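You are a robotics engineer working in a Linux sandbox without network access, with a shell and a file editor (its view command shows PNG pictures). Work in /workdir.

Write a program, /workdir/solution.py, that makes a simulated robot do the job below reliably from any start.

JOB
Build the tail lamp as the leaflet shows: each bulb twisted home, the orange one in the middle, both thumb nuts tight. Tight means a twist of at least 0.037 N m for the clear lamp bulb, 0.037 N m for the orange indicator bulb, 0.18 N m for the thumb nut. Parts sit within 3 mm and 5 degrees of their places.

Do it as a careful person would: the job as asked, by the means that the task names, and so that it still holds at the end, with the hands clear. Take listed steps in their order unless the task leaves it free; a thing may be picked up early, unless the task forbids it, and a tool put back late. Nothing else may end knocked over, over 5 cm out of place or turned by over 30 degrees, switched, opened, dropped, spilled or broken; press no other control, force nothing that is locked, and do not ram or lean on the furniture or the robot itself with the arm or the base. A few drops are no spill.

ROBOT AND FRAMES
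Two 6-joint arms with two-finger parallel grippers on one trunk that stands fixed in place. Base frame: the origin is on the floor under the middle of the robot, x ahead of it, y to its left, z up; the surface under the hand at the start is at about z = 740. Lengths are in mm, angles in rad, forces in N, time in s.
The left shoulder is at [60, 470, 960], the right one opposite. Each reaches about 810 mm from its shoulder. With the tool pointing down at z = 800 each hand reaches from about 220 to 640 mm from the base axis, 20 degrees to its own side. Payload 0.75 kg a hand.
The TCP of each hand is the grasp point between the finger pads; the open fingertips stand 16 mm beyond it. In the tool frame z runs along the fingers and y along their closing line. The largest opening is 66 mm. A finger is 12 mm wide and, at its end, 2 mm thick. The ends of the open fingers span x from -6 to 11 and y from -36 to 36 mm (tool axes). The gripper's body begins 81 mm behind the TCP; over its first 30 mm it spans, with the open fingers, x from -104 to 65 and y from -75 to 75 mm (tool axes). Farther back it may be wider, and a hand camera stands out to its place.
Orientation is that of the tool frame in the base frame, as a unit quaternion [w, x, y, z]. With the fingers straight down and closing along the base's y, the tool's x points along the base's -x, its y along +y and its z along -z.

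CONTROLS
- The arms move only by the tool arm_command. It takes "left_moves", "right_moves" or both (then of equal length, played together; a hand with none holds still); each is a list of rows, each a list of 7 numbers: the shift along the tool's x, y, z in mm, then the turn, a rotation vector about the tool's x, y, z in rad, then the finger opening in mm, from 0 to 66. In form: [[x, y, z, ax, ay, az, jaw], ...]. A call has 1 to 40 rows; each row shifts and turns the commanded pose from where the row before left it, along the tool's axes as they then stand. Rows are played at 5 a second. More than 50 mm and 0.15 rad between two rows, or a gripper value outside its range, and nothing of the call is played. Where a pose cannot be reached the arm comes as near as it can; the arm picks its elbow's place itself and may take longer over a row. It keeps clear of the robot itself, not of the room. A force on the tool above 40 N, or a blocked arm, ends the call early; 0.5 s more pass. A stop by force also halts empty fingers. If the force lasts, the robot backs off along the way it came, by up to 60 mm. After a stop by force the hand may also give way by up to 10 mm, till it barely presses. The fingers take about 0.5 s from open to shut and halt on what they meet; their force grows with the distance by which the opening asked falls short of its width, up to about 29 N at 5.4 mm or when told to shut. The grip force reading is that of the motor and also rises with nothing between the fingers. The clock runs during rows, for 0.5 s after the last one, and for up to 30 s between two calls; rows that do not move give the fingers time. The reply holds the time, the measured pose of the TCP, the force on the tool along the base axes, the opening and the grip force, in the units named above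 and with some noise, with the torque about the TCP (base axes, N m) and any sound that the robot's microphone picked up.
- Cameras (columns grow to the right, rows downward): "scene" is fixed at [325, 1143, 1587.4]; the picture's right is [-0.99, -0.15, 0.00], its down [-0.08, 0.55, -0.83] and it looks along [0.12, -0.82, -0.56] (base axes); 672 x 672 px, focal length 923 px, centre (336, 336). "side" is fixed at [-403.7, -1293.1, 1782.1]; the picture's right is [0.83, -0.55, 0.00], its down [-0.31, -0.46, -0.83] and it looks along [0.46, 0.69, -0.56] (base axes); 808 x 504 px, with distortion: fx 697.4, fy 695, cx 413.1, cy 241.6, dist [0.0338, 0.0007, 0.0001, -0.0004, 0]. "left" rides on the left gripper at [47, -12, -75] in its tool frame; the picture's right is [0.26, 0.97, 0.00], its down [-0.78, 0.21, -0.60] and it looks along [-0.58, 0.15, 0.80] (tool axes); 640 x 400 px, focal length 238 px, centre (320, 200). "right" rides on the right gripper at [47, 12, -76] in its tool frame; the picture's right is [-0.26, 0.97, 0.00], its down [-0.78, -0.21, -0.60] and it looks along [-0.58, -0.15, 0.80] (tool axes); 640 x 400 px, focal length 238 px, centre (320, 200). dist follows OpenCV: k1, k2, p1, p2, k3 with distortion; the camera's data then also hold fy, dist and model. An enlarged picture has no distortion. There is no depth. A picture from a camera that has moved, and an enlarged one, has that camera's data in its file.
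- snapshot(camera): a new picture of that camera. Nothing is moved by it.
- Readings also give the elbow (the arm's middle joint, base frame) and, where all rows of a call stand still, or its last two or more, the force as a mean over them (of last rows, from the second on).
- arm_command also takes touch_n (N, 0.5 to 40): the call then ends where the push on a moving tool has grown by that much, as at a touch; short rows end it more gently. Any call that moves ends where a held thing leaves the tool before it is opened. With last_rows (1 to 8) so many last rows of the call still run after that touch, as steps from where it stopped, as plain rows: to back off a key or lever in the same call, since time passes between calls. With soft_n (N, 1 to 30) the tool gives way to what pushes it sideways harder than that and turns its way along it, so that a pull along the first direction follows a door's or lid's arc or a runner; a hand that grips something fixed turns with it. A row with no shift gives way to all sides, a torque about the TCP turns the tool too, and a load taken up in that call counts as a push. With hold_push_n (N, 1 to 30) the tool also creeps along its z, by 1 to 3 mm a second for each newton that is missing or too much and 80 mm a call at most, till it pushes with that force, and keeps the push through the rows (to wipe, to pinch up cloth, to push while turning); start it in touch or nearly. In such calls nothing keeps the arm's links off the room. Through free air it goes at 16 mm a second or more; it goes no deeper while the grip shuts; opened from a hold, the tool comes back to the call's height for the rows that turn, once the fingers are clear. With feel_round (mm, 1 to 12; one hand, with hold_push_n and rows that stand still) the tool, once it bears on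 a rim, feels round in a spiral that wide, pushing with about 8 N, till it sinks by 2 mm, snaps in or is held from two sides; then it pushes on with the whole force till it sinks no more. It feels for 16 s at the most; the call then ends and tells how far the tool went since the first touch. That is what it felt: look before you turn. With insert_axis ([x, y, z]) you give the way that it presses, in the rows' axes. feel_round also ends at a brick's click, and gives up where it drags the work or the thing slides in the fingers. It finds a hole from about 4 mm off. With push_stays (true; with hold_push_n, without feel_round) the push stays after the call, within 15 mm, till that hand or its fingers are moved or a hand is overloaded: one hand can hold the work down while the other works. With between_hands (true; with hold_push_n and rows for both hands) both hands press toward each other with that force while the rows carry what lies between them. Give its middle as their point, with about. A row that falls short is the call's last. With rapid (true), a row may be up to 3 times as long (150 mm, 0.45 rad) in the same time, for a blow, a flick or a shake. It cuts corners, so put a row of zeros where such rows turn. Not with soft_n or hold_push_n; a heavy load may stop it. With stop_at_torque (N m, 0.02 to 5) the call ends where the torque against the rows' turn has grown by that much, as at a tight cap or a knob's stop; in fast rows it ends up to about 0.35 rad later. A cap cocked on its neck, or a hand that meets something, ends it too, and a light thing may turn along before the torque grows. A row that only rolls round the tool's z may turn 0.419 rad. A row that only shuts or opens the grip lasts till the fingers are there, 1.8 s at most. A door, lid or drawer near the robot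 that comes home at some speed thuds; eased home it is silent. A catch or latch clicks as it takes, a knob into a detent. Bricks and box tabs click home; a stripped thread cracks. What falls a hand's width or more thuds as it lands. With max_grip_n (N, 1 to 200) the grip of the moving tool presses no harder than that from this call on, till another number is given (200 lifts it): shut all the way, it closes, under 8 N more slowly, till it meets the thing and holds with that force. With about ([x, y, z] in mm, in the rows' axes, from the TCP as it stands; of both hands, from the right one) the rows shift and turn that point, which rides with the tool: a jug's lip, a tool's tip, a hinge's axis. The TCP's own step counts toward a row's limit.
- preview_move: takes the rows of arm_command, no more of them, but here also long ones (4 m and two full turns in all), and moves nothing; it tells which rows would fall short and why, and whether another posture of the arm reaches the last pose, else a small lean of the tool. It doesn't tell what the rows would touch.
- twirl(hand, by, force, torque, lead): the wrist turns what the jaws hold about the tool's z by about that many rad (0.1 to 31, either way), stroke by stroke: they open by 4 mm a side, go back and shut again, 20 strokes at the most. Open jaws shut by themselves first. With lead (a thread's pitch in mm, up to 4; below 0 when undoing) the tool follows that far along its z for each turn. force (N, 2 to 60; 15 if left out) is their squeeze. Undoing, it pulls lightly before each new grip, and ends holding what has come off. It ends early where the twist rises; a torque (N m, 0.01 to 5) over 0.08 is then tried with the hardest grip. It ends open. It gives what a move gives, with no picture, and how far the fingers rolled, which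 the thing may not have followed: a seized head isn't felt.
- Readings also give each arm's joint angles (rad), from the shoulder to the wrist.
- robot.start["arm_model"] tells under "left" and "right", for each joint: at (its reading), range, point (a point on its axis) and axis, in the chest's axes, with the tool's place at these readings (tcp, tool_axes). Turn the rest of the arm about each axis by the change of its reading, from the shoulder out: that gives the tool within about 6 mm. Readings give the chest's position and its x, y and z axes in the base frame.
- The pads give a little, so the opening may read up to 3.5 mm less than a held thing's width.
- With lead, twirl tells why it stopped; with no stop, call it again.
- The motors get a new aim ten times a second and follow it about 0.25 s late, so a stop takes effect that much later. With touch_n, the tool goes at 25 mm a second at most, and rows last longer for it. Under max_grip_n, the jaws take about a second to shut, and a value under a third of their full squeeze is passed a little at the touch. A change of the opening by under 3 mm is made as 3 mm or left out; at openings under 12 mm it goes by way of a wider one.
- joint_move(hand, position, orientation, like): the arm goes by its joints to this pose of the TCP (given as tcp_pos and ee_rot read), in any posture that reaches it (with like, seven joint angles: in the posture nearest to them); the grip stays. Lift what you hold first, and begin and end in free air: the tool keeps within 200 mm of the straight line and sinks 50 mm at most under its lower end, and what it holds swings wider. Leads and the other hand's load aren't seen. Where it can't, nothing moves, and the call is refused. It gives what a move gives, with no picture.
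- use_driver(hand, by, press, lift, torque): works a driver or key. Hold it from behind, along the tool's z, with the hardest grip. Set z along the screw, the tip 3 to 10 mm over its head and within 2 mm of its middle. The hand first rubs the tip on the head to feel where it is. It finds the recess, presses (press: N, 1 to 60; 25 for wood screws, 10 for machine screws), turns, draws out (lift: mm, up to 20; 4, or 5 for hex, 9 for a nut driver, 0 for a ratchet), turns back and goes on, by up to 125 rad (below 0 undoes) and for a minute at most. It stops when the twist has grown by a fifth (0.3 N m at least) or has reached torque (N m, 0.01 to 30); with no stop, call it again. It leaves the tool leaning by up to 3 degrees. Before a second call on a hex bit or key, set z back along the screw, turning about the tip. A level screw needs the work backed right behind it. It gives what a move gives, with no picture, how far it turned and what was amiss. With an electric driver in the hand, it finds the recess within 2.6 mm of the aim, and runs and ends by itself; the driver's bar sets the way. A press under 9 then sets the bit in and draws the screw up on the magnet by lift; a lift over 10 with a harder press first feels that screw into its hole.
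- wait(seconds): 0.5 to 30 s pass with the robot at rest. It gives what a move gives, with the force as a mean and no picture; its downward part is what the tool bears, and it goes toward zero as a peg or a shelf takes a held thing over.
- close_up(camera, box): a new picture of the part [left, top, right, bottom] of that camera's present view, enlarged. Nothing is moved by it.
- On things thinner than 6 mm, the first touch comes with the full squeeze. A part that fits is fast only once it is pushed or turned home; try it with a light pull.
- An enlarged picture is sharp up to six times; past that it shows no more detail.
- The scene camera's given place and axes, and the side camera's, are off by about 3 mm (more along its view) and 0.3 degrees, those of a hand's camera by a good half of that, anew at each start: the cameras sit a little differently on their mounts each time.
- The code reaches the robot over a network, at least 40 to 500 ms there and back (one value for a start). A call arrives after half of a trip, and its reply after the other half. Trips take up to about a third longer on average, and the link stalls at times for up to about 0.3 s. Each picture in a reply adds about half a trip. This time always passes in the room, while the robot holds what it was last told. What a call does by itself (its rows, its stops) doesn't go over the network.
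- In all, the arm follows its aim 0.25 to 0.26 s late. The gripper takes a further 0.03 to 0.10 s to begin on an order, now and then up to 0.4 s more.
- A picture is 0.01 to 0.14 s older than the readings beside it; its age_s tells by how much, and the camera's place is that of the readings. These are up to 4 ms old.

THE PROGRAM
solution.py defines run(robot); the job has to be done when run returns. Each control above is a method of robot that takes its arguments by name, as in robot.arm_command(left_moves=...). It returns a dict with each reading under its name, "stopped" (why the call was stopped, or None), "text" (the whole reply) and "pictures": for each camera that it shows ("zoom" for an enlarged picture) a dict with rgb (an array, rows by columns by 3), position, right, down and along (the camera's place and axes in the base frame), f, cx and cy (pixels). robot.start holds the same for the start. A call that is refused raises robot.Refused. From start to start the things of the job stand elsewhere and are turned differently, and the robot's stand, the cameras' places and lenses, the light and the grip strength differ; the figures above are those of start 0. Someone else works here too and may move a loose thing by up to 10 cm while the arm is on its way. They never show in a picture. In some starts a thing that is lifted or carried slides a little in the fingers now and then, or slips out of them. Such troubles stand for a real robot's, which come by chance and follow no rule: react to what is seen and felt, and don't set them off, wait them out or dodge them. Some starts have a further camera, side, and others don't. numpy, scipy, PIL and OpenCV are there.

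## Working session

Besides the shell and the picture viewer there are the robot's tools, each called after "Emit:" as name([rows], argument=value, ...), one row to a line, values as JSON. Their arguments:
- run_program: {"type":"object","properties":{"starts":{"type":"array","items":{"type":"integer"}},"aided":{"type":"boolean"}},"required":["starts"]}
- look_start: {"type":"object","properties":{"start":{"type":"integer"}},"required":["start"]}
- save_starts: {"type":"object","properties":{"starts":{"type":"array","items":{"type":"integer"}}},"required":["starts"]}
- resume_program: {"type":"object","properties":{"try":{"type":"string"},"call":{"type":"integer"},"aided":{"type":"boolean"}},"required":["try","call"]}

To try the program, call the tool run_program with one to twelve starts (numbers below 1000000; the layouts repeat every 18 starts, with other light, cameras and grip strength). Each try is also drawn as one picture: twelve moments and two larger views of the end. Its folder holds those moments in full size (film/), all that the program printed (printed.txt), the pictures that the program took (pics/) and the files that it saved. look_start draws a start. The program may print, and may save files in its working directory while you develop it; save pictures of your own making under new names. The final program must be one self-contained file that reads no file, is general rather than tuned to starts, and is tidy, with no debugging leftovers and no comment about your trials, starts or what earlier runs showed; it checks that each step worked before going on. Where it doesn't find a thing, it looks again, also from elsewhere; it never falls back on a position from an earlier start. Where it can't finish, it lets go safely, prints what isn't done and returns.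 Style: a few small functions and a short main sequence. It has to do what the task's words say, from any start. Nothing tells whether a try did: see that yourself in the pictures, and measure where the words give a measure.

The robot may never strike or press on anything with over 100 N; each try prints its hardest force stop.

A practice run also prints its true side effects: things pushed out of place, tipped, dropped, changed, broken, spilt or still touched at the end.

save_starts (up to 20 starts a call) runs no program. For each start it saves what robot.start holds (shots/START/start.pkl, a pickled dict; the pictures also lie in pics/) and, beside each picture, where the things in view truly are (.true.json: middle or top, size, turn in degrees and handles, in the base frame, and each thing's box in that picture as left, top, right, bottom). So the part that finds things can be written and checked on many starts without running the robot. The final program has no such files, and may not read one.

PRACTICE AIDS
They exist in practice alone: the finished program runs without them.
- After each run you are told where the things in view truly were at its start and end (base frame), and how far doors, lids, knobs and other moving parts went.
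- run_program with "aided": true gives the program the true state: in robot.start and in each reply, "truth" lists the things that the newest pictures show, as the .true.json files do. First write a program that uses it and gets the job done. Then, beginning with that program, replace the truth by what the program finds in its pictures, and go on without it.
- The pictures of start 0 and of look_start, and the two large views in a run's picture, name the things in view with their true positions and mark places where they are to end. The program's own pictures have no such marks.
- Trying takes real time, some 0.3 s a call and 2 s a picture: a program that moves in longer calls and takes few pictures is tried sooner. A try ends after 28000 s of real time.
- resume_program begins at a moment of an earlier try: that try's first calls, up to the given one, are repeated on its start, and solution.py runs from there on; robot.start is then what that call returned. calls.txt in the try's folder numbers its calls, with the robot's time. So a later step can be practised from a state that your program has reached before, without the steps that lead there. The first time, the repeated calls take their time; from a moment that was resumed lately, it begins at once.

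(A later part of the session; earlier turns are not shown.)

```bash
cd /workdir && cat src/a_geom.py src/b_shapes.py src/c_vision.py
```

```text
"""Builds the tail lamp: bulbs, lenses, bezel and thumb nuts, in the leaflet's order.

Poses are 4 x 4 matrices in the base frame; lengths are in mm and angles in rad.
"""
import functools
import itertools

import cv2
import numpy as np
from scipy import fft
from scipy.spatial.transform import Rotation

TABLE = 740.0
X, Y, Z = np.eye(3)
DOWN = np.diag([-1.0, 1.0, -1.0, 1.0])
DEG = np.pi / 180


class Trouble(Exception):
    """A step did not work out; the message says what was seen or felt."""


# ---------------------------------------------------------------- geometry

def unit(v):
    return v / np.maximum(np.linalg.norm(v, axis=-1, keepdims=True), 1e-12)


def pose(rotation, position):
    T = np.eye(4)
    T[:3, :3], T[:3, 3] = rotation, position
    return T


def shift(x, y, z):
    return pose(np.eye(3), (x, y, z))


def turn(vector):
    return pose(cv2.Rodrigues(np.asarray(vector, float))[0], 0)


def twist(step):
    """The pose that a shift and a rotation vector, six numbers, stand for."""
    return shift(*step[:3]) @ turn(step[3:])


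def untwist(T):
    return np.r_[T[:3, 3], Rotation.from_matrix(T[:3, :3]).as_rotvec()]


def inverse(T):
    return pose(T[:3, :3].T, -T[:3, :3].T @ T[:3, 3])


def apply(T, points):
    return np.asarray(points, float) @ T[:3, :3].T + T[:3, 3]


def spread(poses, points):
    """The points, placed at each of many poses."""
    return points @ np.swapaxes(poses[..., :3, :3], -1, -2) + poses[..., None, :3, 3]


def flat(x, y, yaw, height=0.0):
    """The pose of a thing that stands level, at a height above the table."""
    return shift(x, y, TABLE + height) @ turn(Z * yaw)


def yaws(count):
    return np.array([turn(Z * 2 * np.pi * k / count) for k in range(count)])


def about(point, rotation):
    return shift(*point) @ rotation @ shift(*-np.asarray(point))


def yaw_of(T):
    return np.arctan2(T[1, 0], T[0, 0])


def angle_between(a, b):
    return np.arctan2(np.linalg.norm(np.cross(a, b)), np.dot(a, b))


def swing(a, b):
    """The shortest turn that takes the direction a to the direction b."""
    return turn(unit(np.cross(a, b)) * angle_between(a, b))


def gap(A, B):
    """Level distance between two poses."""
    return np.linalg.norm(A[:2, 3] - B[:2, 3])


# ---------------------------------------------------------------- the parts' shapes

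PITCH = 67.8
DECK = 20.0
POCKET_FLOOR = 15.0
STUD_X = 135.0
STUD_TOP = 45.5
BEZEL_TOP = 8.0
LENS_TOP = 44.0
NUT_TOP = 16.0
GLASS_RADIUS = 13.2
BULB_FOOT = 35.0
BULB_LEAN = 80 * DEG


def square(half, x=0.0):
    return np.array([[x - half, -half], [x + half, -half], [x + half, half], [x - half, half]])


def circle(radius, x=0.0, sides=36):
    t = np.arange(sides) * 2 * np.pi / sides
    return np.c_[np.cos(t), np.sin(t)] * radius / np.cos(np.pi / sides) + [x, 0]


def mirrored(quarter):
    q = np.array(quarter, float)
    return np.r_[q, q[::-1] * [-1, 1], -q, q[::-1] * [1, -1]]


def lattice(low, high, step):
    """Points on the surface of a box."""
    lines = [np.linspace(a, b, int(np.ceil((b - a) / step)) + 1) for a, b in zip(low, high)]
    points = np.array(list(itertools.product(*lines)))
    return points[np.any((points == low) | (points == high), axis=1)]


def rim(polygon, z, facing=0, step=4.0):
    """Edge samples along a level polygon: point, tangent and the normals of the two faces.

    With facing +1 or -1 it is a wall's upper or lower edge, which counts only where it is
    part of the outline; with 0 it is a line that shows from everywhere.
    """
    samples = []
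    for a, b in zip(polygon, np.roll(polygon, -1, axis=0)):
        along = unit(np.r_[b - a, 0])
        wall = np.cross(along, Z)
        count = max(1, int(np.linalg.norm(b - a) / step))
        for t in (np.arange(count) + 0.5) / count:
            samples.append([[*(a + t * (b - a)), z], along, wall, facing * Z if facing else -wall / 2])
    return np.array(samples)


def walls(polygon, low, high):
    return np.r_[rim(polygon, high, 1), rim(polygon, low, -1)]


def stacked(section, profile):
    """The corners of a convex solid whose section has, at each height, the given size."""
    return np.array([[x, y, z] for z, size in profile for x, y in section(size)])


def silhouette(solids, eye, step):
    """Points along the outline of some convex solids as the eye sees them, and their outward normals."""
    depth = np.linalg.norm(eye)
    axes = swing(Z, -eye / depth + 1e-6)[:3, :3]
    hulls, points, normals = [], [], []
    for solid in solids:
        local = (solid - eye) @ axes
        seen = local[:, :2] * depth / local[:, 2:]
        order = cv2.convexHull(seen.astype(np.float32), returnPoints=False)[:, 0]
        hulls.append(np.c_[solid, seen][np.r_[order, order[0]]])
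    for hull in hulls:
        length = np.r_[0, np.cumsum(np.linalg.norm(np.diff(hull[:, 3:], axis=0), axis=1))]
        behind, ahead = (np.stack([np.interp(np.arange(0, length[-1] - step, step) + d, length, c) for c in hull.T], 1)
                         for d in (0, step / 2))
        point, shows = (behind + ahead) / 2, np.ones(len(ahead), bool)
        for other in (other[:, 3:] for other in hulls if other is not hull):
            inward = np.diff(other, axis=0) @ [[0, 1], [-1, 0]]
            shows &= np.any(point[:, 3:] @ inward.T < np.sum(other[1:] * inward, 1), axis=1)
        points.append(point[shows, :3])
        normals.append(unit(np.cross((ahead - behind)[shows, :3], points[-1] - eye)))
    return points, normals


class Shape:
    """The edges by which a part is seen: fixed lines, and the outline of convex solids."""

    def __init__(self, lines=(), solids=(), step=1.5, dark=False):
        self.lines = np.concatenate([np.empty((0, 4, 3)), *lines])
        self.solids, self.step, self.dark = solids, step, dark

    def outline(self, eye):
        """The edge points that show from the eye, and their outward normals."""
        point, along, face_a, face_b = self.lines.transpose(1, 0, 2)
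        ray = eye - point
        shows = (np.sum(face_a * ray, 1) > 0) != (np.sum(face_b * ray, 1) > 0)
        normal = unit(np.cross(along, ray))
        normal *= np.sign(np.sum(normal * (face_a + face_b), 1))[:, None]
        points, normals = silhouette(self.solids, eye, self.step)
        return np.concatenate([point[shows], *points]), np.concatenate([normal[shows], *normals])


HOUSING_PLAN = mirrored([[151, 21.1], [102, 38.1]])
BEZEL_PLAN = mirrored([[151, 21.1], [126.3, 21.1], [101.7, 38.1]])
POCKETS = [square(32.3, k * PITCH)[::-1] for k in (-1, 0, 1)]
WINDOWS = [square(29.4, k * PITCH)[::-1] for k in (-1, 0, 1)]
EYELETS = [circle(4.7, k * STUD_X, 12)[::-1] for k in (-1, 1)]
RINGS = [edge + 5.05 * k for k in range(4) for edge in (3.1, 6.2)]
GLASS = [(GLASS_RADIUS * np.sin(a), GLASS_RADIUS * np.cos(a)) for a in np.arange(-20, 91, 10) * DEG]
STEM = np.array([apply(T, [[1, 0, z], Z, X + Y / 5, X - Y / 5]) for T in yaws(16) for z in np.arange(-14, -2, 1.5)])

HOUSING = Shape([walls(HOUSING_PLAN, 0, DECK), *(walls(p, POCKET_FLOOR, DECK) for p in POCKETS)], dark=True)
BEZEL = Shape([np.r_[rim(p, BEZEL_TOP), rim(p, 0, -1)] for p in [BEZEL_PLAN, *WINDOWS, *EYELETS]])
BLOCK = Shape([rim(mirrored([[80, 24]]), 17), *(rim(circle(8.75, k * 55, 12), 17) for k in (-1, 0, 1))])
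NUT = Shape([rim(circle(4.2, sides=18), NUT_TOP)], [stacked(circle, [(5, 13.7), (NUT_TOP, 13.7)])])
STUD = Shape([rim(circle(2.5, sides=12), STUD_TOP)], [stacked(circle, [(30, 4), (44, 4), (STUD_TOP, 2.5)])], 1)
LAMP = Shape([rim(HOUSING_PLAN, 0, -1), rim(BEZEL_PLAN, 30, 1)], dark=True)
LENS = Shape([rim(square(25.6), LENS_TOP, step=3), *(rim(circle(r, sides=int(1.5 * r) + 4), 44.4, step=9) for r in RINGS)],
             [stacked(square, [(0, 31.6), (4.5, 31.6)]), stacked(square, [(0, 28.6), (41, 27.8), (LENS_TOP, 25.6)])], 2)
BULB = Shape([STEM, rim(circle(7.5, sides=16), -16)],
             [stacked(circle, [(-BULB_FOOT, 5.5), (-33, 7.6), (-12, 7.6)]), stacked(circle, [(-14.5, 7.6), *GLASS])])

PAD = shift(2, 0, 8)
LYING = shift(0, 0, GLASS_RADIUS) @ turn(Y * BULB_LEAN)


def grips(places, leans=(-52, -44, -36, -27, -18, -9, 0, 9, 18, 27, 35, 41)):
    """Tool poses with the pads at each place, closing along its y and leaning about it."""
    return np.array([place @ turn(Y * lean * DEG) @ DOWN @ inverse(PAD) for place in places for lean in leans])


class Kind:
    """What a sort of part looks like, how much room it takes and how it can be held.

    Its clearest edges lie at the height `level`, it looks the same from `folds` sides, and a
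    match that scores over `sure` is taken to be it.
    """

    def __init__(self, shape, boxes, level, folds, sure, holds=DOWN, width=0.0, squeeze=200, resting=np.eye(4)):
        self.shape, self.level, self.folds, self.sure, self.resting = shape, level, folds, sure, resting
        self.boxes = [lattice(low, high, 25) for low, high in boxes]
        self.points = np.concatenate(self.boxes)
        self.radius = np.linalg.norm(apply(resting, self.points)[:, :2], axis=1).max()
        self.zoom = np.clip(60 / self.radius, 1, 2)
        self.turns = np.arange(0, 2 * np.pi / folds, min(4.5 / self.radius, 0.08))
        self.sides = yaws(folds) if folds > 1 else yaws(32)[[0, 1, -1, 2, -2]]
        self.holds, self.width, self.squeeze = inverse(resting) @ holds, width, squeeze


HOUSING_BOXES = [((-115, -38, 0), (115, 38, DECK)), ((-168, -28, 0), (151, 28, DECK)),
                 *(((x - 4, -4, 0), (x + 4, 4, STUD_TOP)) for x in (-STUD_X, STUD_X))]
CROSS_BARS = [S @ turn(Z * np.pi / 2) @ shift(0, PITCH / 2, 11.5) @ F for S in yaws(2) for F in yaws(2)]
ASKEW = [side @ turn(Z * skew * DEG) for side in yaws(2) for skew in (-60, -42, -21, 21, 42, 60)]

HOUSINGS = Kind(HOUSING, HOUSING_BOXES, 18, 2, 0.35)
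LAMPS = Kind(LAMP, HOUSING_BOXES, 30, 2, 0.2)
BLOCKS = Kind(BLOCK, [((-80, -24, 0), (80, 24, 17))], 17, 2, 0.4)
BEZELS = Kind(BEZEL, [((-115, -38, 0), (115, 38, BEZEL_TOP)), ((-151, -21, 0), (151, 21, BEZEL_TOP))], 6, 2, 0.3,
              grips(CROSS_BARS), 8.8)
LENSES = Kind(LENS, [((-32, -32, 0), (32, 32, 5)), ((-28, -28, 0), (28, 28, LENS_TOP))], 42, 4, 0.17,
              grips([shift(0, 0, 28)]), 56.5, 20)
NUTS = Kind(NUT, [((-13, -13, 0), (13, 13, NUT_TOP))], NUT_TOP, 24, 0.5, grips([shift(0, 0, 12)]), 27.5, 20)
BULBS = Kind(BULB, [((-13, -13, -13), (13, 13, 13)), ((-8, -8, -BULB_FOOT), (8, 8, 0))], 11, 1, 0.17,
             shift(0, 0, GLASS_RADIUS + 1) @ np.r_[grips(yaws(2)), grips(ASKEW, (-12, 12))], 26.0, 15, LYING)


class Part:
    """A part, where it was last seen, and its home in the housing's frame, whose x points away from the plug."""

    def __init__(self, name, kind, colour=None, home=None):
        self.name = f"{colour} {name}" if colour else name
        self.kind, self.colour, self.home = kind, colour, home
        self.pose, self.seated, self.turned = None, False, 0.0


def kit():
    """The parts, those that are easiest to tell from the others first."""
    places = (-PITCH, 0, PITCH)
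    return [Part("housing", HOUSINGS), Part("bezel", BEZELS, home=shift(0, 0, 22)), Part("bulb block", BLOCKS),
            *(Part("nut", NUTS, home=shift(x, 0, 30.5)) for x in (-STUD_X, STUD_X)),
            *(Part("lens", LENSES, colour, shift(x, 0, 16)) for x, colour in zip(places, ("red", "orange", "clear"))),
            *(Part("bulb", BULBS, colour, shift(x, 0, 40)) for x, colour in zip(places, ("clear", "orange", "clear")))]


# ---------------------------------------------------------------- pictures

LEVEL = (3, 3, 0.3, 0.003, 0.003, 0.1)
LOOSE = (20, 20, 20, 0.1, 0.1, 0.1)


def sample(image, uv):
    uv = (uv if uv.ndim == 3 else uv[:, None]).astype(np.float32)
    if not uv.size:
        return np.zeros(uv.shape[:2] + image.shape[2:], np.float32)
    return cv2.remap(image, uv[..., 0], uv[..., 1], cv2.INTER_LINEAR, borderMode=cv2.BORDER_CONSTANT)


def stated_camera(picture):
    axes = np.stack([picture["right"], picture["down"], picture["along"]], 1)
    return pose(Rotation.from_matrix(axes).as_matrix(), picture["position"])


class View:
    """A picture with the pose of its camera and a mask of the pixels that can be used."""

    def __init__(self, picture, camera):
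        self.camera, self.rgb, self.f = camera, picture["rgb"], picture["f"]
        self.centre = np.array([picture["cx"], picture["cy"]]) - 0.5
        self.free = np.zeros(self.rgb.shape[:2], np.uint8)
        self.free[3:-3, 3:-3] = 1

    @property
    @functools.lru_cache(maxsize=4)
    def image(self):
        """The smoothed picture, in units of its own grain."""
        image = cv2.GaussianBlur(self.rgb.astype(np.float32), (0, 0), 1.0)
        steps = np.diff(image[::4], axis=1)[image[::4, 1:, 1] > 60]
        return image / (0.15 + float(np.median(np.sqrt(np.mean(steps ** 2, -1)))) if len(steps) else 1.0)

    def project(self, points):
        local = apply(inverse(self.camera), points)
        return local[..., :2] / np.maximum(local[..., 2:], 1.0) * self.f + self.centre

    def hide(self, points, margin=3):
        """Masks the picture of a convex thing."""
        hull = cv2.convexHull(np.clip(self.project(points), -2e4, 2e4).astype(np.int32))
        cv2.fillConvexPoly(self.free, hull, 0)
        cv2.polylines(self.free, [hull], True, 0, 2 * margin + 1)

    def colours(self, points):
        """The colours of those of the points that are in view."""
        uv = self.project(points)
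        return sample(self.rgb, uv)[sample(self.free, uv) > 0].astype(float)

    def laid_flat(self, origin, shape):
        """The picture laid on to a level grid of 1 mm cells, and a weight for how squarely it shows each cell."""
        to_camera = (inverse(self.camera) @ shift(*origin))[:3, [1, 0, 3]]
        to_picture = np.c_[np.eye(3, 2) * self.f, [*self.centre, 1]] @ to_camera
        image, free = (cv2.warpPerspective(layer, to_picture, shape[::-1], flags=cv2.INTER_LINEAR | cv2.WARP_INVERSE_MAP)
                       for layer in (self.image, self.free))
        i, j = np.indices(shape, np.float32, sparse=True)
        x, y, z = map(float, self.camera[:3, 3] - origin)
        ahead = to_camera[2, 0] * j + to_camera[2, 2] > -to_camera[2, 1] * i
        return image, ahead * cv2.erode(free, None) * (z ** 2 / ((i - x) ** 2 + (j - y) ** 2 + z ** 2)) ** 2


def sharp_rise(view, dark, uv, across, soft):
    """How steeply the picture changes at some places, beyond what shading that is `soft` pixels wide explains."""
    def slope(width):
        half = (across * width / 2)[:, None]
        step = sample(view.image, uv + half) - sample(view.image, uv - half)
        return (step.mean(2) if dark else np.sqrt(np.mean(step ** 2, 2))) / width
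    return slope(1) - np.maximum(slope(soft[:, None]), 0)


def seek_edges(view, shape, T, reach):
    """Looks for an edge within reach (mm) of each point of the shape's outline at the pose T.

    Gives the edges' offsets in pixels, the change of these with a twist of T, the range
    that was searched in pixels, and how clear each edge is, from 0 to 1.
    """
    to_camera = inverse(view.camera) @ T
    point, normal = shape.outline(inverse(to_camera)[:3, 3])
    local = apply(to_camera, point)
    depth = np.maximum(local[:, 2], 1.0)
    across = unit((normal @ to_camera[:3, :3].T)[:, :2])
    span = np.maximum(reach * view.f / depth, 1.5)
    offsets = np.linspace(-1, 1, 41) * span[:, None]
    uv = view.project(apply(T, point))[:, None] + offsets[..., None] * across[:, None]
    seen = (sample(view.free, uv).min(1) > 0) & (depth > 20)
    rise = sharp_rise(view, shape.dark, uv, across, np.maximum(5 * view.f / depth, 10))
    before, at, after = rise[:, :-2], rise[:, 1:-1], rise[:, 2:]
    merit = np.sqrt(np.maximum(at, 0)) * (at >= before) * (at > after) * (1 - 0.5 * np.linspace(-1, 1, 39) ** 2)
    best = np.arange(len(point)), merit.argmax(1)
    bend = np.minimum((before - 2 * at + after)[best], -1e-6)
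    offset = offsets[:, 1:-1][best] + np.clip((before - after)[best] / bend / 2, -1, 1) * span / 20
    clear = np.clip((at[best] - 1.5) / 2.5, 0, 1) * (merit[best] > 0)
    pull = np.c_[across, -np.sum(across * local[:, :2], 1) / depth] * (view.f / depth)[:, None] @ to_camera[:3, :3]
    return offset[seen], np.c_[pull, np.cross(point, pull)][seen], span[seen], clear[seen]


class Fit:
    """A shape's pose, moved from a guess on to the edges in some views.

    slack holds how far the guess may be off, along and about each axis of the frame.
    """

    def __init__(self, shape, views, guess, slack=LEVEL, reach=4, frame=np.eye(4)):
        axes = np.kron(np.eye(2), (inverse(frame) @ guess)[:3, :3])
        self.pose, prior = guess, axes.T @ np.diag(np.array(slack, float) ** -2) @ axes
        for reach in [r for r in (8, 6, 4, 3, 2, 1.2, 0.8) if r <= reach]:
            found = [seek_edges(view, shape, self.pose, reach) for view in views]
            offset, change, span, clear = map(np.concatenate, zip(*found))
            strayed, step = untwist(inverse(guess) @ self.pose), np.zeros(6)
            for width in (1, 0.6, 0.35, 0.25):
                miss = (offset - change @ step) / span
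                weight = clear / (1 + (miss / width) ** 2) ** 2 * (2 / span) ** 2
                self.information = change.T @ (change * weight[:, None])
                step = np.linalg.solve(self.information + prior, change.T @ (weight * offset) - prior @ strayed)
            self.pose = self.pose @ twist(step)
        self.count, self.support = len(miss), np.sum(clear * (np.abs(miss) < 0.5))
        self.quality = self.support / (self.count + 5)


def best_fit(shape, views, guesses, *options):
    """The fit from the first guess, unless that from another is clearly better."""
    fits = [Fit(shape, views, T, *options) for T in guesses]
    return max(fits, key=lambda fit: fit.quality + 0.05 * (fit is fits[0]))


def edges_in(image):
    """The sharp edges in a picture, as complex numbers whose angle is twice the edge's and whose size is below 1."""
    total, power = 0, 27
    for layer in cv2.split(image):
        slope = (cv2.Sobel(layer, -1, 0, 1) + 1j * cv2.Sobel(layer, -1, 1, 0)) / 4
        shading = np.hypot(cv2.blur(slope.real, (7, 7)), cv2.blur(slope.imag, (7, 7)))
        edge = (slope * np.maximum(1 - shading / (np.abs(slope) + 1e-6), 0)) ** 2
        total, power = total + edge, power + np.abs(edge)
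    return total / power


class Plan:
    """The edges in some views, laid on to a level grid of 1 mm cells at a height above the table."""

    def __init__(self, views, low, high, height):
        self.low = np.array(low, float)
        shape = [fft.next_fast_len(int(n)) for n in np.subtract(high, low)]
        total, seen = np.zeros(shape, np.complex64), np.zeros(shape, np.float32)
        for view in views:
            image, weight = view.laid_flat((*low, TABLE + height), shape)
            left, top, width, length = cv2.boundingRect(np.uint8(weight > 0.02 * weight.max()))
            if width:
                shown = np.s_[top:top + length, left:left + width]
                total[shown] += weight[shown] * edges_in(image[shown])
                seen[shown] += weight[shown]
        self.edges = total / (seen + 1e-3)

    def search(self, shape, resting, yaws, count):
        """The best matches of a shape that lies in its resting pose, as (score, pose)."""
        point, normal = shape.outline(apply(inverse(resting), Z * 1e5))
        spectrum, matches = fft.fft2(self.edges), []
        best, best_yaw = np.zeros((2, *spectrum.shape), np.float32)
        for yaw in yaws:
            T = turn(Z * yaw) @ resting
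            template = np.zeros_like(self.edges)
            cell, out = np.round(apply(T, point)).astype(int), normal @ T[:3, :3].T
            np.add.at(template, (cell[:, 0], cell[:, 1]), (out[:, 0] + 1j * out[:, 1]) ** 2 / len(point))
            score = fft.ifft2(spectrum * np.conj(fft.fft2(template))).real
            best_yaw[score > best] = yaw
            best = np.maximum(best, score)
        for _ in range(count):
            i, j = np.unravel_index(best.argmax(), best.shape)
            matches.append((float(best[i, j]), flat(*(self.low + (i, j)), best_yaw[i, j]) @ resting))
            cv2.circle(best, (int(j), int(i)), 15, -1, -1)
        return matches


def nearest_views(views, point, count=3):
    def remoteness(view):
        return np.linalg.norm((view.camera[:3, 3] - point) * (1, 1, 0.5)) + 1e4 * (not len(view.colours([point])))
    return sorted(views, key=remoteness)[:count]


def candidates(kind, views, low, high, count, slack=LEVEL, reach=4, floor=0.0):
    """Places within a level box where a kind of part may lie, as (score, fit), the likeliest first."""
    resting = shift(0, 0, floor) @ kind.resting
    matches = Plan(views, low, high, floor + kind.level).search(kind.shape, resting, kind.turns, count)
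    fits = [Fit(kind.shape, nearest_views(views, T[:3, 3]), T, slack, reach) for _, T in matches]
    return sorted(((score * fit.quality, fit) for (score, _), fit in zip(matches, fits)), key=lambda found: -found[0])


def track(kind, views, T, slack=LEVEL):
    """A fit of a long part that lies about as it did at T."""
    near = Plan(views, T[:2, 3] - 240, T[:2, 3] + 240, kind.level)
    matches = near.search(kind.shape, kind.resting, yaw_of(T) + np.arange(-10, 11, 2) * DEG, 3)
    return best_fit(kind.shape, views, [T] + [match for _, match in matches], slack, 8)


def colour_of(view, point):
    colours = view.colours(point + np.c_[circle(8, sides=12), np.zeros(12)])
    red, green, blue = np.median(colours, 0) if len(colours) else (0, 0, 0)
    if red - blue < 0.3 * red:
        return "clear"
    return "red" if green - blue < 0.25 * (red - blue) else "orange" if red else "unseen"
```

```bash
cd /workdir && cat src/d_arm.py src/e_plan.py
```

```text
# ---------------------------------------------------------------- the arms

UPPER_ARM, FOREARM, HAND = 305.85, 300.0, 199.8
OPEN = 66.0

# From the shoulder to the TCP: the part of a twist that each link moves along, its nominal
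# length, the joint that turns it, and how far the real arm may differ.
LINKS = [(0, 0, None, 8), (1, 0, None, 8), (2, 0, None, 5), (3, 0, None, .005), (4, 0, None, .005),
         (5, 0, 0, .03), (0, 0, None, 1.5), (4, 0, 1, .01), (2, UPPER_ARM, None, 1.5),
         (3, 0, None, .002), (5, 0, None, .002), (4, 0, 2, .01), (2, FOREARM, None, 1.5),
         (1, 0, None, 1), (5, 0, 3, .07), (0, 0, None, .5), (4, 0, 4, .05), (1, 0, None, .5),
         (3, 0, None, .002), (5, 0, 5, .07), (2, HAND, None, .2)]
DOUBT = np.r_[[link[3] for link in LINKS], 1.5, 1.5, 2.5, .003, .003, .003]
JOINT_LINKS = [i for i, link in enumerate(LINKS) if link[2] is not None]
JOINT_LOW = np.array([-2.6, -1.5, 0.22, -2.0, 0.25, -2.9])
JOINT_HIGH = np.array([2.6, 1.39, 2.8, 2.0, 2.1, 2.9])
FRICTION_LAG = np.array([.006, .014, .007, .0025, .002, .007])


def chain(shoulder, joints, errors):
    """The TCP's pose, and the pose of each link on the way to it."""
    T, links = shift(*shoulder), []
    for (part, length, joint, _), error in zip(LINKS, errors):
        amount = length + error + (0 if joint is None else joints[joint])
        T = T @ (shift(*np.eye(3)[part] * amount) if part < 3 else turn(np.eye(3)[part - 3] * amount))
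        links.append(T)
    return T, links


def link_twists(links, T):
    """How the pose T, in its own axes, moves with each link."""
    local = inverse(T) @ np.array(links)
    part = np.array([link[0] for link in LINKS])
    axis = local[np.arange(len(links)), :3, part % 3]
    turning = (part >= 3)[:, None]
    return np.c_[np.where(turning, np.cross(local[:, :3, 3], axis), axis), axis * turning].T


def damped_solve(J, miss, weights, damping):
    J = J * np.array(weights)[:, None]
    return np.linalg.solve(J.T @ J + damping ** 2 * np.eye(J.shape[1]), J.T @ (miss * weights))


def nominal_joints(shoulder, T):
    """Joint angles for one pose or many, elbow up; a pose that is too far gives a straight elbow."""
    wrist = T[..., :3, 3] - HAND * T[..., :3, 2] - shoulder
    far = np.clip(np.linalg.norm(wrist, axis=-1), 20, UPPER_ARM + FOREARM - 0.01)
    upper = (np.arccos(unit(wrist)[..., 2])
             - np.arccos((UPPER_ARM ** 2 + far ** 2 - FOREARM ** 2) / (2 * UPPER_ARM * far)))
    elbow = np.arccos((far ** 2 - UPPER_ARM ** 2 - FOREARM ** 2) / (2 * UPPER_ARM * FOREARM))
    level, pitch = unit(wrist * (1, 1, 0)), (upper + elbow)[..., None]
    side, ahead = np.cross(Z, level), level * np.sin(pitch) + Z * np.cos(pitch)
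    M = np.stack([np.cross(side, ahead), side, ahead], -2) @ T[..., :3, :3]
    return np.stack([np.arctan2(wrist[..., 1], wrist[..., 0]), upper, elbow, np.arctan2(M[..., 1, 2], M[..., 0, 2]),
                     np.arccos(np.clip(M[..., 2, 2], -1, 1)), np.arctan2(M[..., 2, 1], -M[..., 2, 0])], -1)


def finger(jaw, side):
    """Points along the edges of one finger, in the tool frame."""
    sections = ((-4, 9, 16, 2), (-7, 12, 8, 5), (-11, 15, -2, 10), (-15, 18, -13, 15), (-19, 21, -25, 21),
                (-25, 27, -40, 27), (-29, 27, -55, 27))
    return np.array([[x, side * (jaw / 2 + y), z] for *xs, z, thick in sections for x in xs for y in (0, thick)])


GRIPPER_BODY = np.r_[lattice((-21, -76, -98), (21, 76, -70), 28), lattice((-119, -24, -135), (-85, 24, -92), 48),
                     lattice((-85, -24, -135), (-25, 24, -100), 48), lattice((42, -24, -92), (63, 24, -68), 24),
                     lattice((-28, -28, -215), (28, 28, -150), 65)]
JAW_ROOM = lattice((-16, -55, -54), (22, 55, -13), 42)


class Arm:
    """One arm. Its methods take and give true poses; `errors` links them to the readings."""

    def __init__(self, robot, side):
        self.robot, self.side = robot, side
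        self.outward = 1 if side == "left" else -1
        self.shoulder = np.add(robot.start["chest position"], robot.start["arm_model"][side]["point"][1])
        self.errors = np.zeros(len(DOUBT))
        self.jaw, self.load, self.in_hand = OPEN, None, np.eye(4)
        self.lag = self.trail = np.zeros(6)
        self.note(robot.start, halted=True)
        self.mount = inverse(self.reading) @ stated_camera(robot.start["pictures"][side])

    def note(self, reply, halted):
        """Takes in new readings, and keeps track of how far friction holds each joint back."""
        w, x, y, z = reply[self.side + "_ee_rot"]
        self.reading = pose(Rotation.from_quat([x, y, z, w]).as_matrix(), reply[self.side + "_tcp_pos"])
        self.width, self.reply = reply[self.side + "_width"], reply
        self.push, self.torque = reply[self.side + "_force"][2], reply[self.side + "_moment"][2]
        if self.load:
            self.load.pose = self.tcp @ self.in_hand
        if halted:
            self.aim = self.reading
        trail = nominal_joints(self.shoulder, self.aim) - nominal_joints(self.shoulder, self.reading)
        self.lag, self.trail = np.clip(self.lag + trail - self.trail, -FRICTION_LAG, FRICTION_LAG), trail

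    @property
    def tcp(self):
        return chain(self.shoulder, nominal_joints(self.shoulder, self.reading), self.errors)[0]

    @property
    def eye(self):
        """The hand camera's true pose in the tool frame."""
        return self.mount @ twist(self.errors[-6:])

    def as_read(self, T):
        """The reading at which the TCP is truly at T."""
        joints = self.joints(T)
        for _ in range(3):
            there, links = chain(self.shoulder, joints, self.errors)
            joints = joints + damped_solve(link_twists(links, there)[:, JOINT_LINKS], untwist(inverse(there) @ T),
                                           [1, 1, 1, 100, 100, 100], 12)
        return chain(self.shoulder, joints, 0 * self.errors)[0]

    def joints(self, poses):
        """Nearly the joint readings at true poses."""
        return nominal_joints(self.shoulder + self.errors[:3], poses) - self.errors[JOINT_LINKS]

    def strain(self, poses):
        """A cost that grows toward the joints' limits and is infinite beyond them."""
        joints = self.joints(poses)
        room = np.minimum(joints - JOINT_LOW, JOINT_HIGH - joints)
        return np.where(room > 0, 3 * np.exp(-np.abs(room) / 0.2), np.inf).sum(-1)

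    def bulk(self, jaw=None, loaded=True):
        """Points on the gripper and on what it holds, in the tool frame."""
        jaw = max(self.jaw, self.width) if jaw is None else jaw
        load = [apply(self.in_hand, self.load.kind.points)] if self.load and loaded else []
        return np.concatenate([finger(jaw, -1), finger(jaw, 1), GRIPPER_BODY, *load])

    def rows_to(self, aim, step):
        """Rows that take the commanded pose straight to a new one."""
        move, self.aim = untwist(inverse(self.aim) @ aim), aim
        count = int(max(np.linalg.norm(move[:3]) / step, np.linalg.norm(move[3:]) / 0.14)) + 1
        move /= count
        return [[*map(float, move[:3] @ turn(move[3:] * i)[:3, :3]), *map(float, move[3:]), float(self.jaw)]
                for i in range(count)]

    def unload(self):
        part, self.load, self.in_hand = self.load, None, np.eye(4)
        return part

    def miss(self, T):
        """The shift and turn that take the load, or else the TCP, to where it is with the tool at T."""
        now, wanted = self.tcp @ self.in_hand, T @ self.in_hand
        return np.r_[wanted[:3, 3] - now[:3, 3], untwist(wanted @ inverse(now))[3:]]

    def corrected_aim(self, miss, fine=1.0):
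        """The commanded pose that makes up for a miss. Shifts under `fine` are left to the wrist, which sticks least."""
        now, links = chain(self.shoulder, nominal_joints(self.shoulder, self.reading), self.errors)
        J = link_twists(links, shift(*(now @ self.in_hand)[:3, 3]))[:, JOINT_LINKS]
        step = damped_solve(J, miss, [1, 1, 1, 100, 100, 100], 20)
        step[:3] *= np.abs(step[:3]) * np.linalg.norm(J[:3, :3], axis=0) > fine
        step[3:] = damped_solve(J[:, 3:], miss - J[:, :3] @ step[:3], [1, 1, 0.2, 20, 20, 60], 5)
        way = np.clip(step / 0.003, -1, 1)
        take_up = np.maximum((0.7 * FRICTION_LAG * way - self.lag) * np.sign(way), 0) * way
        joints = nominal_joints(self.shoulder, self.aim) + 0.85 * step + take_up - 0.5 * self.lag * (step == 0)
        return chain(self.shoulder, joints, 0 * self.errors)[0]

    def look(self, at=None, zoom=1.0):
        """A view from the hand camera, enlarged round a point, with the fingers masked."""
        if zoom == 1:
            picture = self.robot.snapshot(camera=self.side)["pictures"][self.side]
        else:
            whole = View(self.robot.start["pictures"][self.side], self.tcp @ self.eye)
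            picture = enlarged(self.robot, self.side, whole, at, zoom)
        self.reading = stated_camera(picture) @ inverse(self.mount)
        view = View(picture, self.tcp @ self.eye)
        for side in (-1, 1):
            view.hide(apply(self.tcp, finger(self.width, side)), int(4 * zoom))
        return view


def enlarged(robot, camera, whole, at, zoom):
    size = np.array(whole.free.shape[::-1])
    half = size / zoom / 2
    middle = np.clip(whole.project(at), half, size - half)
    box = [int(round(v)) for v in (*(middle - half), *(middle + half))]
    return robot.close_up(camera=camera, box=box)["pictures"]["zoom"]


def drive(arm, aims, step=25.0, rest=2, **options):
    """Takes an arm through commanded poses; it is trouble if it is stopped or loses its load."""
    rows = [row for aim in aims for row in arm.rows_to(aim, step)] + [[0, 0, 0, 0, 0, 0, float(arm.jaw)]] * rest
    for first in range(0, len(rows), 40):
        reply = arm.robot.arm_command(**{arm.side + "_moves": rows[first:first + 40]}, **options)
        arm.note(reply, halted=reply["stopped"])
        if arm.load and arm.width < arm.load.kind.width / 3:
            raise Trouble(f"the {arm.unload().name} slipped out of the fingers")
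        if reply["stopped"]:
            raise Trouble(reply["stopped"])


def set_jaw(arm, jaw, **options):
    arm.jaw = jaw
    drive(arm, [], **options)


def glide(arm, T):
    """Moves straight to a nearby pose, first taking up the slack that friction leaves in each joint."""
    now, aim, goal = (nominal_joints(arm.shoulder, P) for P in (arm.reading, arm.aim, arm.as_read(T)))
    way = np.clip((goal - now) / 0.01, -1, 1)
    taut = aim + 0.8 * FRICTION_LAG * way - arm.lag * np.abs(way)
    drive(arm, [chain(arm.shoulder, joints, 0 * arm.errors)[0] for joints in (taut, taut + goal - now)], 10)


def rise(arm, height):
    glide(arm, shift(0, 0, height) @ arm.tcp)


def relax(arm):
    """Aims the joints where they are, so that the hand does not creep on."""
    drive(arm, [chain(arm.shoulder, nominal_joints(arm.shoulder, arm.aim) - arm.lag, 0 * arm.errors)[0]], rest=0)


def settle(arm, T, across=1.0, height=1.5):
    """Corrects what friction and sag leave, until the hand is this near the pose T."""
    for _ in range(20):
        miss = arm.miss(T)
        errors = [np.hypot(*miss[:2]) / across, miss[2] / height, np.hypot(*miss[3:5]) / 0.025, miss[5] * 60 / across]
        if np.abs(errors).max() < 1 or arm.push > 22:
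            break
        drive(arm, [arm.corrected_aim(np.clip(miss, -6, 6))])
    if np.abs(errors).max() > 3:
        raise Trouble(f"the {arm.side} hand stays {np.linalg.norm(miss[:3]):.0f} mm off its aim")


def descend(arm, T, across=1.0):
    """Lines the hand up over the pose T and takes it straight down there."""
    over = shift(0, 0, max(-arm.miss(T)[2], 0)) @ T
    glide(arm, over)
    settle(arm, over, 2, 9)
    glide(arm, shift(0, 0, 2) @ T)
    settle(arm, T, across)


def lower(arm, T):
    """Goes down toward the pose T in small steps until something bears the hand. Tells how far above T it is."""
    above, stalls = -arm.miss(T)[2], 0
    while above > 0.5 and stalls < (3 if arm.push > 8 else 5):
        drive(arm, [arm.corrected_aim(np.maximum(arm.miss(T), [-9, -9, -3, -1, -1, -1]))])
        now = -arm.miss(T)[2]
        above, stalls = min(now, above), stalls + 1 if now > above - 0.7 else 0
    return above


def shove(arm, T, ways):
    """Edges the hand by its wrist to the pose T or past it; along each of the ways it ends as far on as it has been."""
    for _ in range(10):
        drive(arm, [arm.corrected_aim(np.clip(arm.miss(T), -2, 2), fine=np.inf)])
        short = ways @ arm.miss(T)[:3]
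        if short.max() < 0.4:
            break
        T = shift(*np.maximum(-short, 0) @ ways) @ T


# ---------------------------------------------------------------- the bench and the ways across it

CELL = 2.0
MAP_LOW, MAP_CELLS = np.array([-200.0, -900.0]), np.array([600, 900])
STAND_FRONT, STAND_TOP = 175.0, 833.0


class Heights:
    """The height of the robot's stand, the table and the parts on it, each part widened by a margin."""

    def __init__(self, parts, margin):
        self.map = np.full(MAP_CELLS, TABLE, np.float32)
        solids = [apply(part.pose, box) for part in parts for box in part.kind.boxes]
        for solid in sorted(solids, key=lambda points: points[:, 2].max()):
            cells = np.round((solid[:, :2] - MAP_LOW) / CELL).astype(np.int32)
            cv2.fillConvexPoly(self.map, cv2.convexHull(cells[:, ::-1].copy()), solid[:, 2].max())
        size = 2 * round(margin / CELL) + 1
        self.map = cv2.dilate(self.map, cv2.getStructuringElement(cv2.MORPH_ELLIPSE, (size, size)))
        self.map[:int((STAND_FRONT + 5 - MAP_LOW[0]) / CELL)] = STAND_TOP

    def headroom(self, poses, points):
        """How far the points, placed at each pose, could sink before one of them touches."""
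        placed = spread(poses, points)
        cells = np.clip((placed[..., :2] - MAP_LOW) / CELL + 0.5, 0, MAP_CELLS - 1).astype(int)
        return (placed[..., 2] - self.map[cells[..., 0], cells[..., 1]]).min(-1)


class Bench:
    """The robot's arms, the parts, and from where to where ahead of the robot the bench is known to be free."""

    def __init__(self, robot):
        self.robot, self.arms, self.parts = robot, [Arm(robot, "left"), Arm(robot, "right")], kit()
        self.housing, self.heading, self.busy = self.parts[0], Y, set(self.arms)
        self.front, self.back = 400.0, 570.0
        self.chance, self.variety = np.random.default_rng(0), 0.0

    def all(self, kind):
        return [part for part in self.parts if part.kind is kind]

    def missing(self):
        return [part for part in self.parts if part.pose is None and not part.seated]

    def heights(self, margin, without=None):
        ignored = [without, *(arm.load for arm in self.arms)]
        return Heights([part for part in self.parts if part.pose is not None and part not in ignored], margin)

    def move_lamp(self, T):
        """Notes the housing's pose, whichever end of it T has first, and with it those of the parts in it."""
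        self.housing.pose = T if T[:3, 0] @ self.heading > 0 else T @ turn(Z * np.pi)
        for part in self.parts:
            if part.seated:
                part.pose = self.housing.pose @ part.home

    def nearest_arm(self, point):
        return min(self.arms, key=lambda arm: np.linalg.norm(point - arm.shoulder))

    def other(self, arm):
        return self.arms[1 - self.arms.index(arm)]


def route(arm, goal):
    """Poses from the hand to a goal: turning as the joints would, along a straight line where that can be done."""
    start, end = (nominal_joints(arm.shoulder, T) for T in (arm.reading, arm.as_read(goal)))
    count = int(np.max(np.abs(end - start) * [2.4, 2, 1.5, 1.2, 1.2, 1]) / 0.12) + 2
    curved = np.array([chain(arm.shoulder, q, arm.errors)[0] for q in np.linspace(start, end, count)])
    straight = curved.copy()
    straight[:, :3, 3] = np.linspace(curved[0, :3, 3], curved[-1, :3, 3], count)
    return straight if np.isfinite(arm.strain(straight[1:-1])).all() else curved


def lift(bench, arm, poses, headroom=20.0):
    """How far each tool pose has to be raised to leave that headroom over all that is near."""
    heights = bench.heights(20)
    if not arm.load:
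        heights.map = np.maximum(heights.map, TABLE + LENS_TOP)
    room = np.minimum(heights.headroom(poses, arm.bulk()), Heights([], 0).headroom(poses, JAW_ROOM))
    return np.maximum(headroom - room, 0)


def travel(bench, arm, goal, headroom=20.0):
    """Takes the hand over whatever is in its way to a goal, or to as low above it as leaves that headroom."""
    path = route(arm, goal)
    need = lift(bench, arm, path, headroom)
    need = np.minimum(np.maximum.accumulate(need), np.maximum.accumulate(need[::-1])[::-1])
    apart = np.abs(np.subtract.outer(*[np.arange(len(need))] * 2))
    end = shift(0, 0, need[-1]) @ path[-1]
    path[:, 2, 3] += np.max(need - 8 * np.maximum(apart - 1, 0), axis=1)
    bench.busy.add(arm)
    drive(arm, map(arm.as_read, [*path, end]), 30 if arm.load else 45)


def park(bench, arm):
    if arm in bench.busy:
        travel(bench, arm, flat(330, arm.outward * 600, arm.outward * 0.4, 260) @ DOWN, 40)
        bench.busy.remove(arm)


def take_turn(bench, arm):
    """Gets the other arm out of this one's way."""
    park(bench, bench.other(arm))
    return arm


class Effort:
    """Rates tool poses for an arm: steep leans, joint limits and nearness to things are bad, touching is ruled out.

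    The bench's variety adds some chance, so that a second try differs from the first.
    """

    def __init__(self, bench, without=None, overlap=2.0):
        self.close, self.near = bench.heights(2, without), bench.heights(8, without)
        self.bench, self.overlap = bench, overlap

    def __call__(self, arm, poses, jaw):
        upright = -poses[..., 2, 2]
        cost = np.maximum(arm.strain(poses), arm.strain(shift(0, 0, 60) @ poses))
        cost += 4 * (1 - upright) + 12 * np.maximum(0.62 - upright, 0)
        within = np.isfinite(cost)
        poses, bulk = poses[within], arm.bulk(jaw, loaded=False)
        x, _, z = spread(poses, np.r_[GRIPPER_BODY, JAW_ROOM]).T
        to_stand = np.maximum(x - STAND_FRONT, z - STAND_TOP).min(0)
        to_back = (self.bench.back - x + (z - TABLE) / 2).min(0)
        touching = np.min([self.close.headroom(poses, bulk), to_stand - 9, to_back], 0) < -self.overlap
        cost[within] += (np.where(touching, np.inf, 0) + 3 * (self.near.headroom(poses, bulk) < -2)
                         + np.maximum(20 - to_stand, 0) / 4 + np.maximum(40 - to_back, 0) / 20)
        return cost + self.bench.variety * self.bench.chance.random(cost.shape)


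def viewpoints(arm, target, distances, slants):
    """Tool poses from which the hand camera has the target in the clear part of its picture."""
    aimed = swing(arm.eye[:3, :3] @ unit(np.array([0, -0.42, 1])), Z) @ shift(*-arm.eye[:3, 3])
    tilts = [side @ turn(Y * slant * DEG) for slant in slants for side in yaws(12 if slant else 1)]
    return np.concatenate([shift(*target) @ tilt @ yaws(12) @ DOWN @ shift(0, 0, -distance) @ aimed
                           for distance in distances for tilt in tilts])


def look_at(bench, arm, points, distance, zoom=1.0, unlike=()):
    """A view of some points from as nearly above as the hand goes, and from another side than some earlier views."""
    target = np.mean(points, 0)
    poses = viewpoints(arm, target, (distance, 1.7 * distance), (0, 15, 30, 45, 60))
    take_turn(bench, arm).jaw = OPEN
    poses[:, 2, 3] += lift(bench, arm, poses)
    rays, local = (poses @ arm.eye)[:, :3, 3] - target, spread(np.linalg.inv(poses @ arm.eye), np.array(points))
    cut_off = np.any(np.abs(local[..., :2] / local[..., 2:] + (0, 0.35)) > (1.3, 0.45), axis=-1).mean(1)
    moved = np.abs(arm.joints(poses) - arm.joints(arm.tcp))[:, 3:].sum(1)
    slant, far = np.arccos(unit(rays)[:, 2].clip(max=1)), np.linalg.norm(rays, axis=1) / distance
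    cost = Effort(bench)(arm, poses, OPEN) + 7 * slant + 12 * far + 15 * cut_off + moved / 2
    for view in unlike:
        cost += 20 * (unit(rays) @ unit(view.camera[:3, 3] - target) > np.cos(35 * DEG))
    if not np.isfinite(cost.min()):
        raise Trouble(f"no hand camera can be taken near {np.round(target)}")
    travel(bench, arm, poses[cost.argmin()])
    return arm.look(target, zoom)


def opening(kind):
    return min(kind.width + 14, OPEN)


def pick_costs(bench, effort, kind, T):
    """The effort of each arm, hold and side for taking or putting a part at a pose."""
    poses = T @ kind.sides @ kind.holds[:, None]
    askew = np.abs(kind.holds[:, 2, 1:2])
    return np.stack([effort(arm, poses, opening(kind)) + 10 * askew for arm in bench.arms])


def seat_costs(bench, effort, kind, seats):
    """The effort of each arm and hold for putting a part at each of its seats."""
    return np.stack([effort(arm, seats @ kind.holds[:, None], kind.width + 5) for arm in bench.arms])


def free_spots(bench, part):
    """Poses on the table, among the other parts, where a part can be put down for a new grip."""
    grid = itertools.product(np.arange(bench.front + 30, bench.back - 20, 35), np.arange(-280, 281, 35))
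    count = max(12 // part.kind.folds, 1)
    spots = np.array([flat(x, y, 2 * np.pi * k / count / part.kind.folds) for x, y in grid for k in range(count)])
    spots = spots @ part.kind.resting
    on_table = spread(spots, part.kind.points)[..., 0].min(-1) > bench.front
    spots = spots[on_table & (bench.heights(22, part).headroom(spots, part.kind.points) > -4)]
    return spots[bench.chance.permutation(len(spots))[:180]]


def plan(bench, part, seats):
    """Chooses the arm and the tool pose to take a part with.

    Where no single grip gets it to one of its seats, it also gives a spot to put it down on the way.
    """
    effort, kind, spot = Effort(bench, part), part.kind, None
    here, seated = pick_costs(bench, effort, kind, part.pose), seat_costs(bench, effort, kind, seats).min(-1)
    total = here + seated[..., None]
    if total.min() > 9 and len(spots := free_spots(bench, part)):
        there = np.array([pick_costs(bench, effort, kind, T).min(-1) for T in spots])
        way = np.array([gap(part.pose, T) + gap(T, seats[0]) for T in spots]) - gap(part.pose, seats[0])
        onward = np.minimum((there + seated).min((1, 2)), 30 + np.array([gap(T, seats[0]) for T in spots]) / 20)
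        relay = (here.min(-1) + there).min((1, 2)) + onward + way / 100 + 4
        if relay.min() < total.min():
            spot, total = spots[relay.argmin()], here + there[relay.argmin()][..., None]
    if not np.isfinite(total.min()):
        raise Trouble(f"no hand can get at the {part.name}")
    arm, hold, side = np.unravel_index(total.argmin(), total.shape)
    return bench.arms[arm], kind.sides[side], kind.holds[hold], spot
```

```bash
cd /workdir && cat src/f_cal.py src/g_find.py
```

```text
# ---------------------------------------------------------------- calibration

def adjust(arm, sightings, housing, slack):
    """Sets the arm's errors so that its sightings of the housing agree.

    Gives the housing's pose, which may move by slack, and how badly each sighting fits.
    """
    prior = np.diag(np.r_[DOUBT, slack, slack, slack / 200] ** -2.0)
    state = np.r_[arm.errors, 0, 0, 0]
    for tolerance in (1e4, 300, 30, 10, 10):
        arm.errors, placed = state[:-3], housing @ twist([*state[-3:-1], 0, 0, 0, state[-1]])
        A, b, misfits = prior.copy(), -prior @ state, []
        for joints, seen, information in sightings:
            tcp, links = chain(arm.shoulder, joints, arm.errors)
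            found = tcp @ arm.eye @ seen
            by_mount = [untwist(inverse(seen) @ twist(e) @ seen) * 1e4 for e in np.eye(6) * 1e-4]
            J = np.c_[link_twists(links, found), np.transpose(by_mount), -np.eye(6)[:, [0, 1, 5]]]
            miss = untwist(inverse(found) @ placed)
            W = np.linalg.inv(np.linalg.inv(information + 1e-6 * np.eye(6)) + np.diag([.15] * 3 + [.001] * 3) ** 2)
            misfits.append(miss @ W @ miss)
            W = W / (1 + misfits[-1] / tolerance)
            A, b = A + J.T @ W @ J, b + J.T @ W @ miss
        state = state + np.linalg.solve(A, b)
    return placed, np.array(misfits)


def varied_viewpoints(arm, target, count):
    """Views of a point, well above the parts, with joint angles as unlike each other as can be."""
    poses = viewpoints(arm, target, (190, 230, 280, 330), (0, 15, 30, 42, 52))
    joints, bulk = arm.joints(poses), spread(poses, arm.bulk())
    fit = ((arm.strain(poses) < 3) & (np.abs(joints[:, 3]) < 1.3) & (poses[:, 2, 2] < -0.7)
           & (bulk[..., 2].min(1) > TABLE + 90) & (Heights([], 30).headroom(poses, arm.bulk()) > 30)
           & (np.max(bulk[..., 0] - (bulk[..., 2] - TABLE) / 2, axis=1) < max(target[0], 520)))
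    poses, joints = poses[fit], joints[fit] * [2, 1, 1, 1, 1.5, 0.5]
    chosen = [0]
    while len(chosen) < count:
        chosen.append(np.linalg.norm(joints[:, None] - joints[chosen], axis=2).min(1).argmax())
    return poses[chosen]


def calibrate(bench, arm, slack):
    """Finds how the arm differs from its readings, by looking at the housing from many sides."""
    placed, sightings, views, misfits = bench.housing.pose, [], [], np.empty(0)
    stations = varied_viewpoints(arm, apply(placed, Z * DECK), 22)
    for T in sorted(stations[:12], key=lambda T: arm.joints(T)[5]) + list(stations[12:]):
        travel(bench, take_turn(bench, arm), T, 70)
        view = arm.look()
        fit = track(HOUSINGS, [view], placed, LOOSE)
        joints = nominal_joints(arm.shoulder, arm.reading)
        if fit.quality > 0.8 and fit.support > 60:
            views.append(view)
            sightings.append((joints, inverse(view.camera) @ fit.pose, fit.information))
            placed, misfits = adjust(arm, sightings, bench.housing.pose, slack)
        if np.sum(misfits < 25) >= 12:
            break
    if np.sum(misfits < 25) < 8:
        raise Trouble(f"the {arm.side} hand's views of the housing do not agree")
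    for view, (joints, *_) in zip(views, sightings):
        view.camera = chain(arm.shoulder, joints, arm.errors)[0] @ arm.eye
    bench.housing.pose = placed
    return views


# ---------------------------------------------------------------- finding things

def overviews(bench):
    """Views of the middle of the bench: from the fixed cameras, then from the hands."""
    for camera in ("scene", "side"):
        if whole := bench.robot.start["pictures"].get(camera):
            picture = enlarged(bench.robot, camera, View(whole, stated_camera(whole)), (400, 0, TABLE), 1.3)
            yield View(picture, stated_camera(picture))
    for arm, x, y in itertools.product(bench.arms, (330, 480), (0, 200)):
        yield look_at(bench, arm, [(x, y * arm.outward, TABLE)], 300)


def find_housing(bench):
    for view in overviews(bench):
        _, fit = candidates(HOUSINGS, [view], (120, -450), (720, 450), 5, LOOSE, 8)[0]
        if fit.quality > 0.8 and fit.support > 150:
            return flat(*fit.pose[:2, 3], yaw_of(fit.pose))
    raise Trouble("the housing is nowhere to be seen")


def heading_of(housing, views):
    """The direction from the housing's white plug to its other end."""
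    def whiteness(end):
        spots = apply(housing, [[160 * end, y, 16] for y in (-6, 0, 6)])
        return np.median(np.concatenate([view.colours(spots) for view in views]).min(1))
    return housing[:3, 0] * min((-1, 1), key=whiteness)


def sweep(bench, rows):
    """Views of the whole bench, from the nearer the more rows of them there are."""
    xs, ys = np.linspace(250, 640, rows), np.linspace(100, 480, rows - 1)
    return [look_at(bench, arm, [(x, y * arm.outward, TABLE)], 1040 / rows)
            for arm in bench.arms[::-1] for k, y in enumerate(ys) for x in xs[::(-1) ** k]]


def vacant(bench, kind, T):
    """Tells whether such a part could lie on the table there, for all that is known of the others."""
    return kind is bench.housing.kind or bench.heights(4).headroom(flat(*T[:2, 3], 0), np.zeros((1, 3))) > -1


def identify(bench, kind, T):
    """Takes a close look at a place, and notes the pose of any missing part of that kind that lies there."""
    points, span = apply(T, kind.points), 1.5 * kind.radius + 35
    points[:, 2] = TABLE + kind.level
    view = look_at(bench, bench.nearest_arm(T[:3, 3]), points, 145 + kind.radius / 2, np.clip(80 / kind.radius, 1, 1.6))
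    for score, fit in candidates(kind, [view], T[:2, 3] - span, T[:2, 3] + span, 3):
        colour = colour_of(view, np.r_[fit.pose[:2, 3], TABLE + kind.level])
        wanted = [part for part in bench.missing() if part.kind is kind and part.colour in (None, colour)]
        if wanted and score > kind.sure and vacant(bench, kind, fit.pose):
            wanted[0].pose = fit.pose


def two_views(bench, arm, kind, T):
    """Whole and enlarged views of a part from two sides."""
    points, whole, close = apply(T, kind.points), [], []
    for _ in range(2):
        whole.append(look_at(bench, arm, points, 170 + kind.radius / 3, unlike=whole))
        close.append(arm.look(points.mean(0), kind.zoom ** 1.5))
    return whole, close


def identify_on_lamp(bench, part, T):
    """Notes the pose of a part that lies on the lamp, level or not, near the pose T."""
    kind, slack = part.kind, (4, 4, 6, 0.15, 0.15, 0.1)
    views, span = two_views(bench, bench.nearest_arm(T[:3, 3]), kind, T)[1], kind.radius + 45
    guesses = [fit.pose for floor in (DECK, 30, 60)
               for _, fit in candidates(kind, views, T[:2, 3] - span, T[:2, 3] + span, 2, slack, 6, floor)]
    others = [other.pose for other in bench.all(kind) if other.seated]
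    guesses = [guess for guess in [T, *guesses] if all(gap(guess, other) > 20 for other in others)]
    if guesses and (fit := best_fit(kind.shape, views, guesses, slack, 6)).quality > 0.5:
        part.pose = fit.pose


def masked(views, parts):
    for view, part in itertools.product(views, parts):
        for box in part.kind.boxes:
            view.hide(apply(part.pose, box), 1)
    return views


def search(bench, views):
    """Looks closely wherever the views seem to show a missing part."""
    for part in bench.missing():
        known = [other for other in bench.parts if other.pose is not None]
        if part not in known:
            for score, fit in candidates(part.kind, masked(views, known), (140, -680), (740, 680), 30)[:8]:
                if score > part.kind.sure / 7 and part.pose is None and vacant(bench, part.kind, fit.pose):
                    identify(bench, part.kind, fit.pose)


def locate(bench, part):
    """Looks for a part where it was last seen, then round that place, then all over the bench."""
    last, part.pose = part.pose, None
    if last is not None:
        if vacant(bench, part.kind, last):
            identify(bench, part.kind, last)
        else:
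            identify_on_lamp(bench, part, last)
    if last is not None and part.pose is None:
        places = np.clip(last[:2, 3] + circle(70, sides=6), (200, -600), (680, 600))
        search(bench, [look_at(bench, bench.nearest_arm(last[:3, 3]), [(x, y, TABLE)], 240) for x, y in places])
    if part.pose is None:
        search(bench, sweep(bench, 5))
    if part.pose is None:
        raise Trouble(f"the {part.name} is nowhere to be seen")


def survey(bench, housing):
    """Calibrates the arms and finds every part."""
    for part in bench.parts:
        part.pose = None
    for arm in bench.arms:
        park(bench, arm)
    housing.pose = find_housing(bench)
    views = calibrate(bench, bench.arms[0], 10) + calibrate(bench, bench.arms[1], 0.01)
    bench.heading = heading_of(housing.pose, views)
    bench.move_lamp(housing.pose)
    search(bench, views + sweep(bench, 4))
    for part in bench.parts:
        if part.pose is None and part.home is not None:
            locate(bench, part)
    ahead = np.concatenate([apply(part.pose, part.kind.points)[:, 0] for part in bench.parts if part.pose is not None])
    bench.front, bench.back = ahead.min(), max(ahead.max(), bench.back)
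    for a, b in itertools.combinations(bench.parts, 2):
        if a.name == b.name and (a.pose - b.pose)[:3, 3] @ bench.heading > 0:
            a.pose, b.pose = b.pose, a.pose
```

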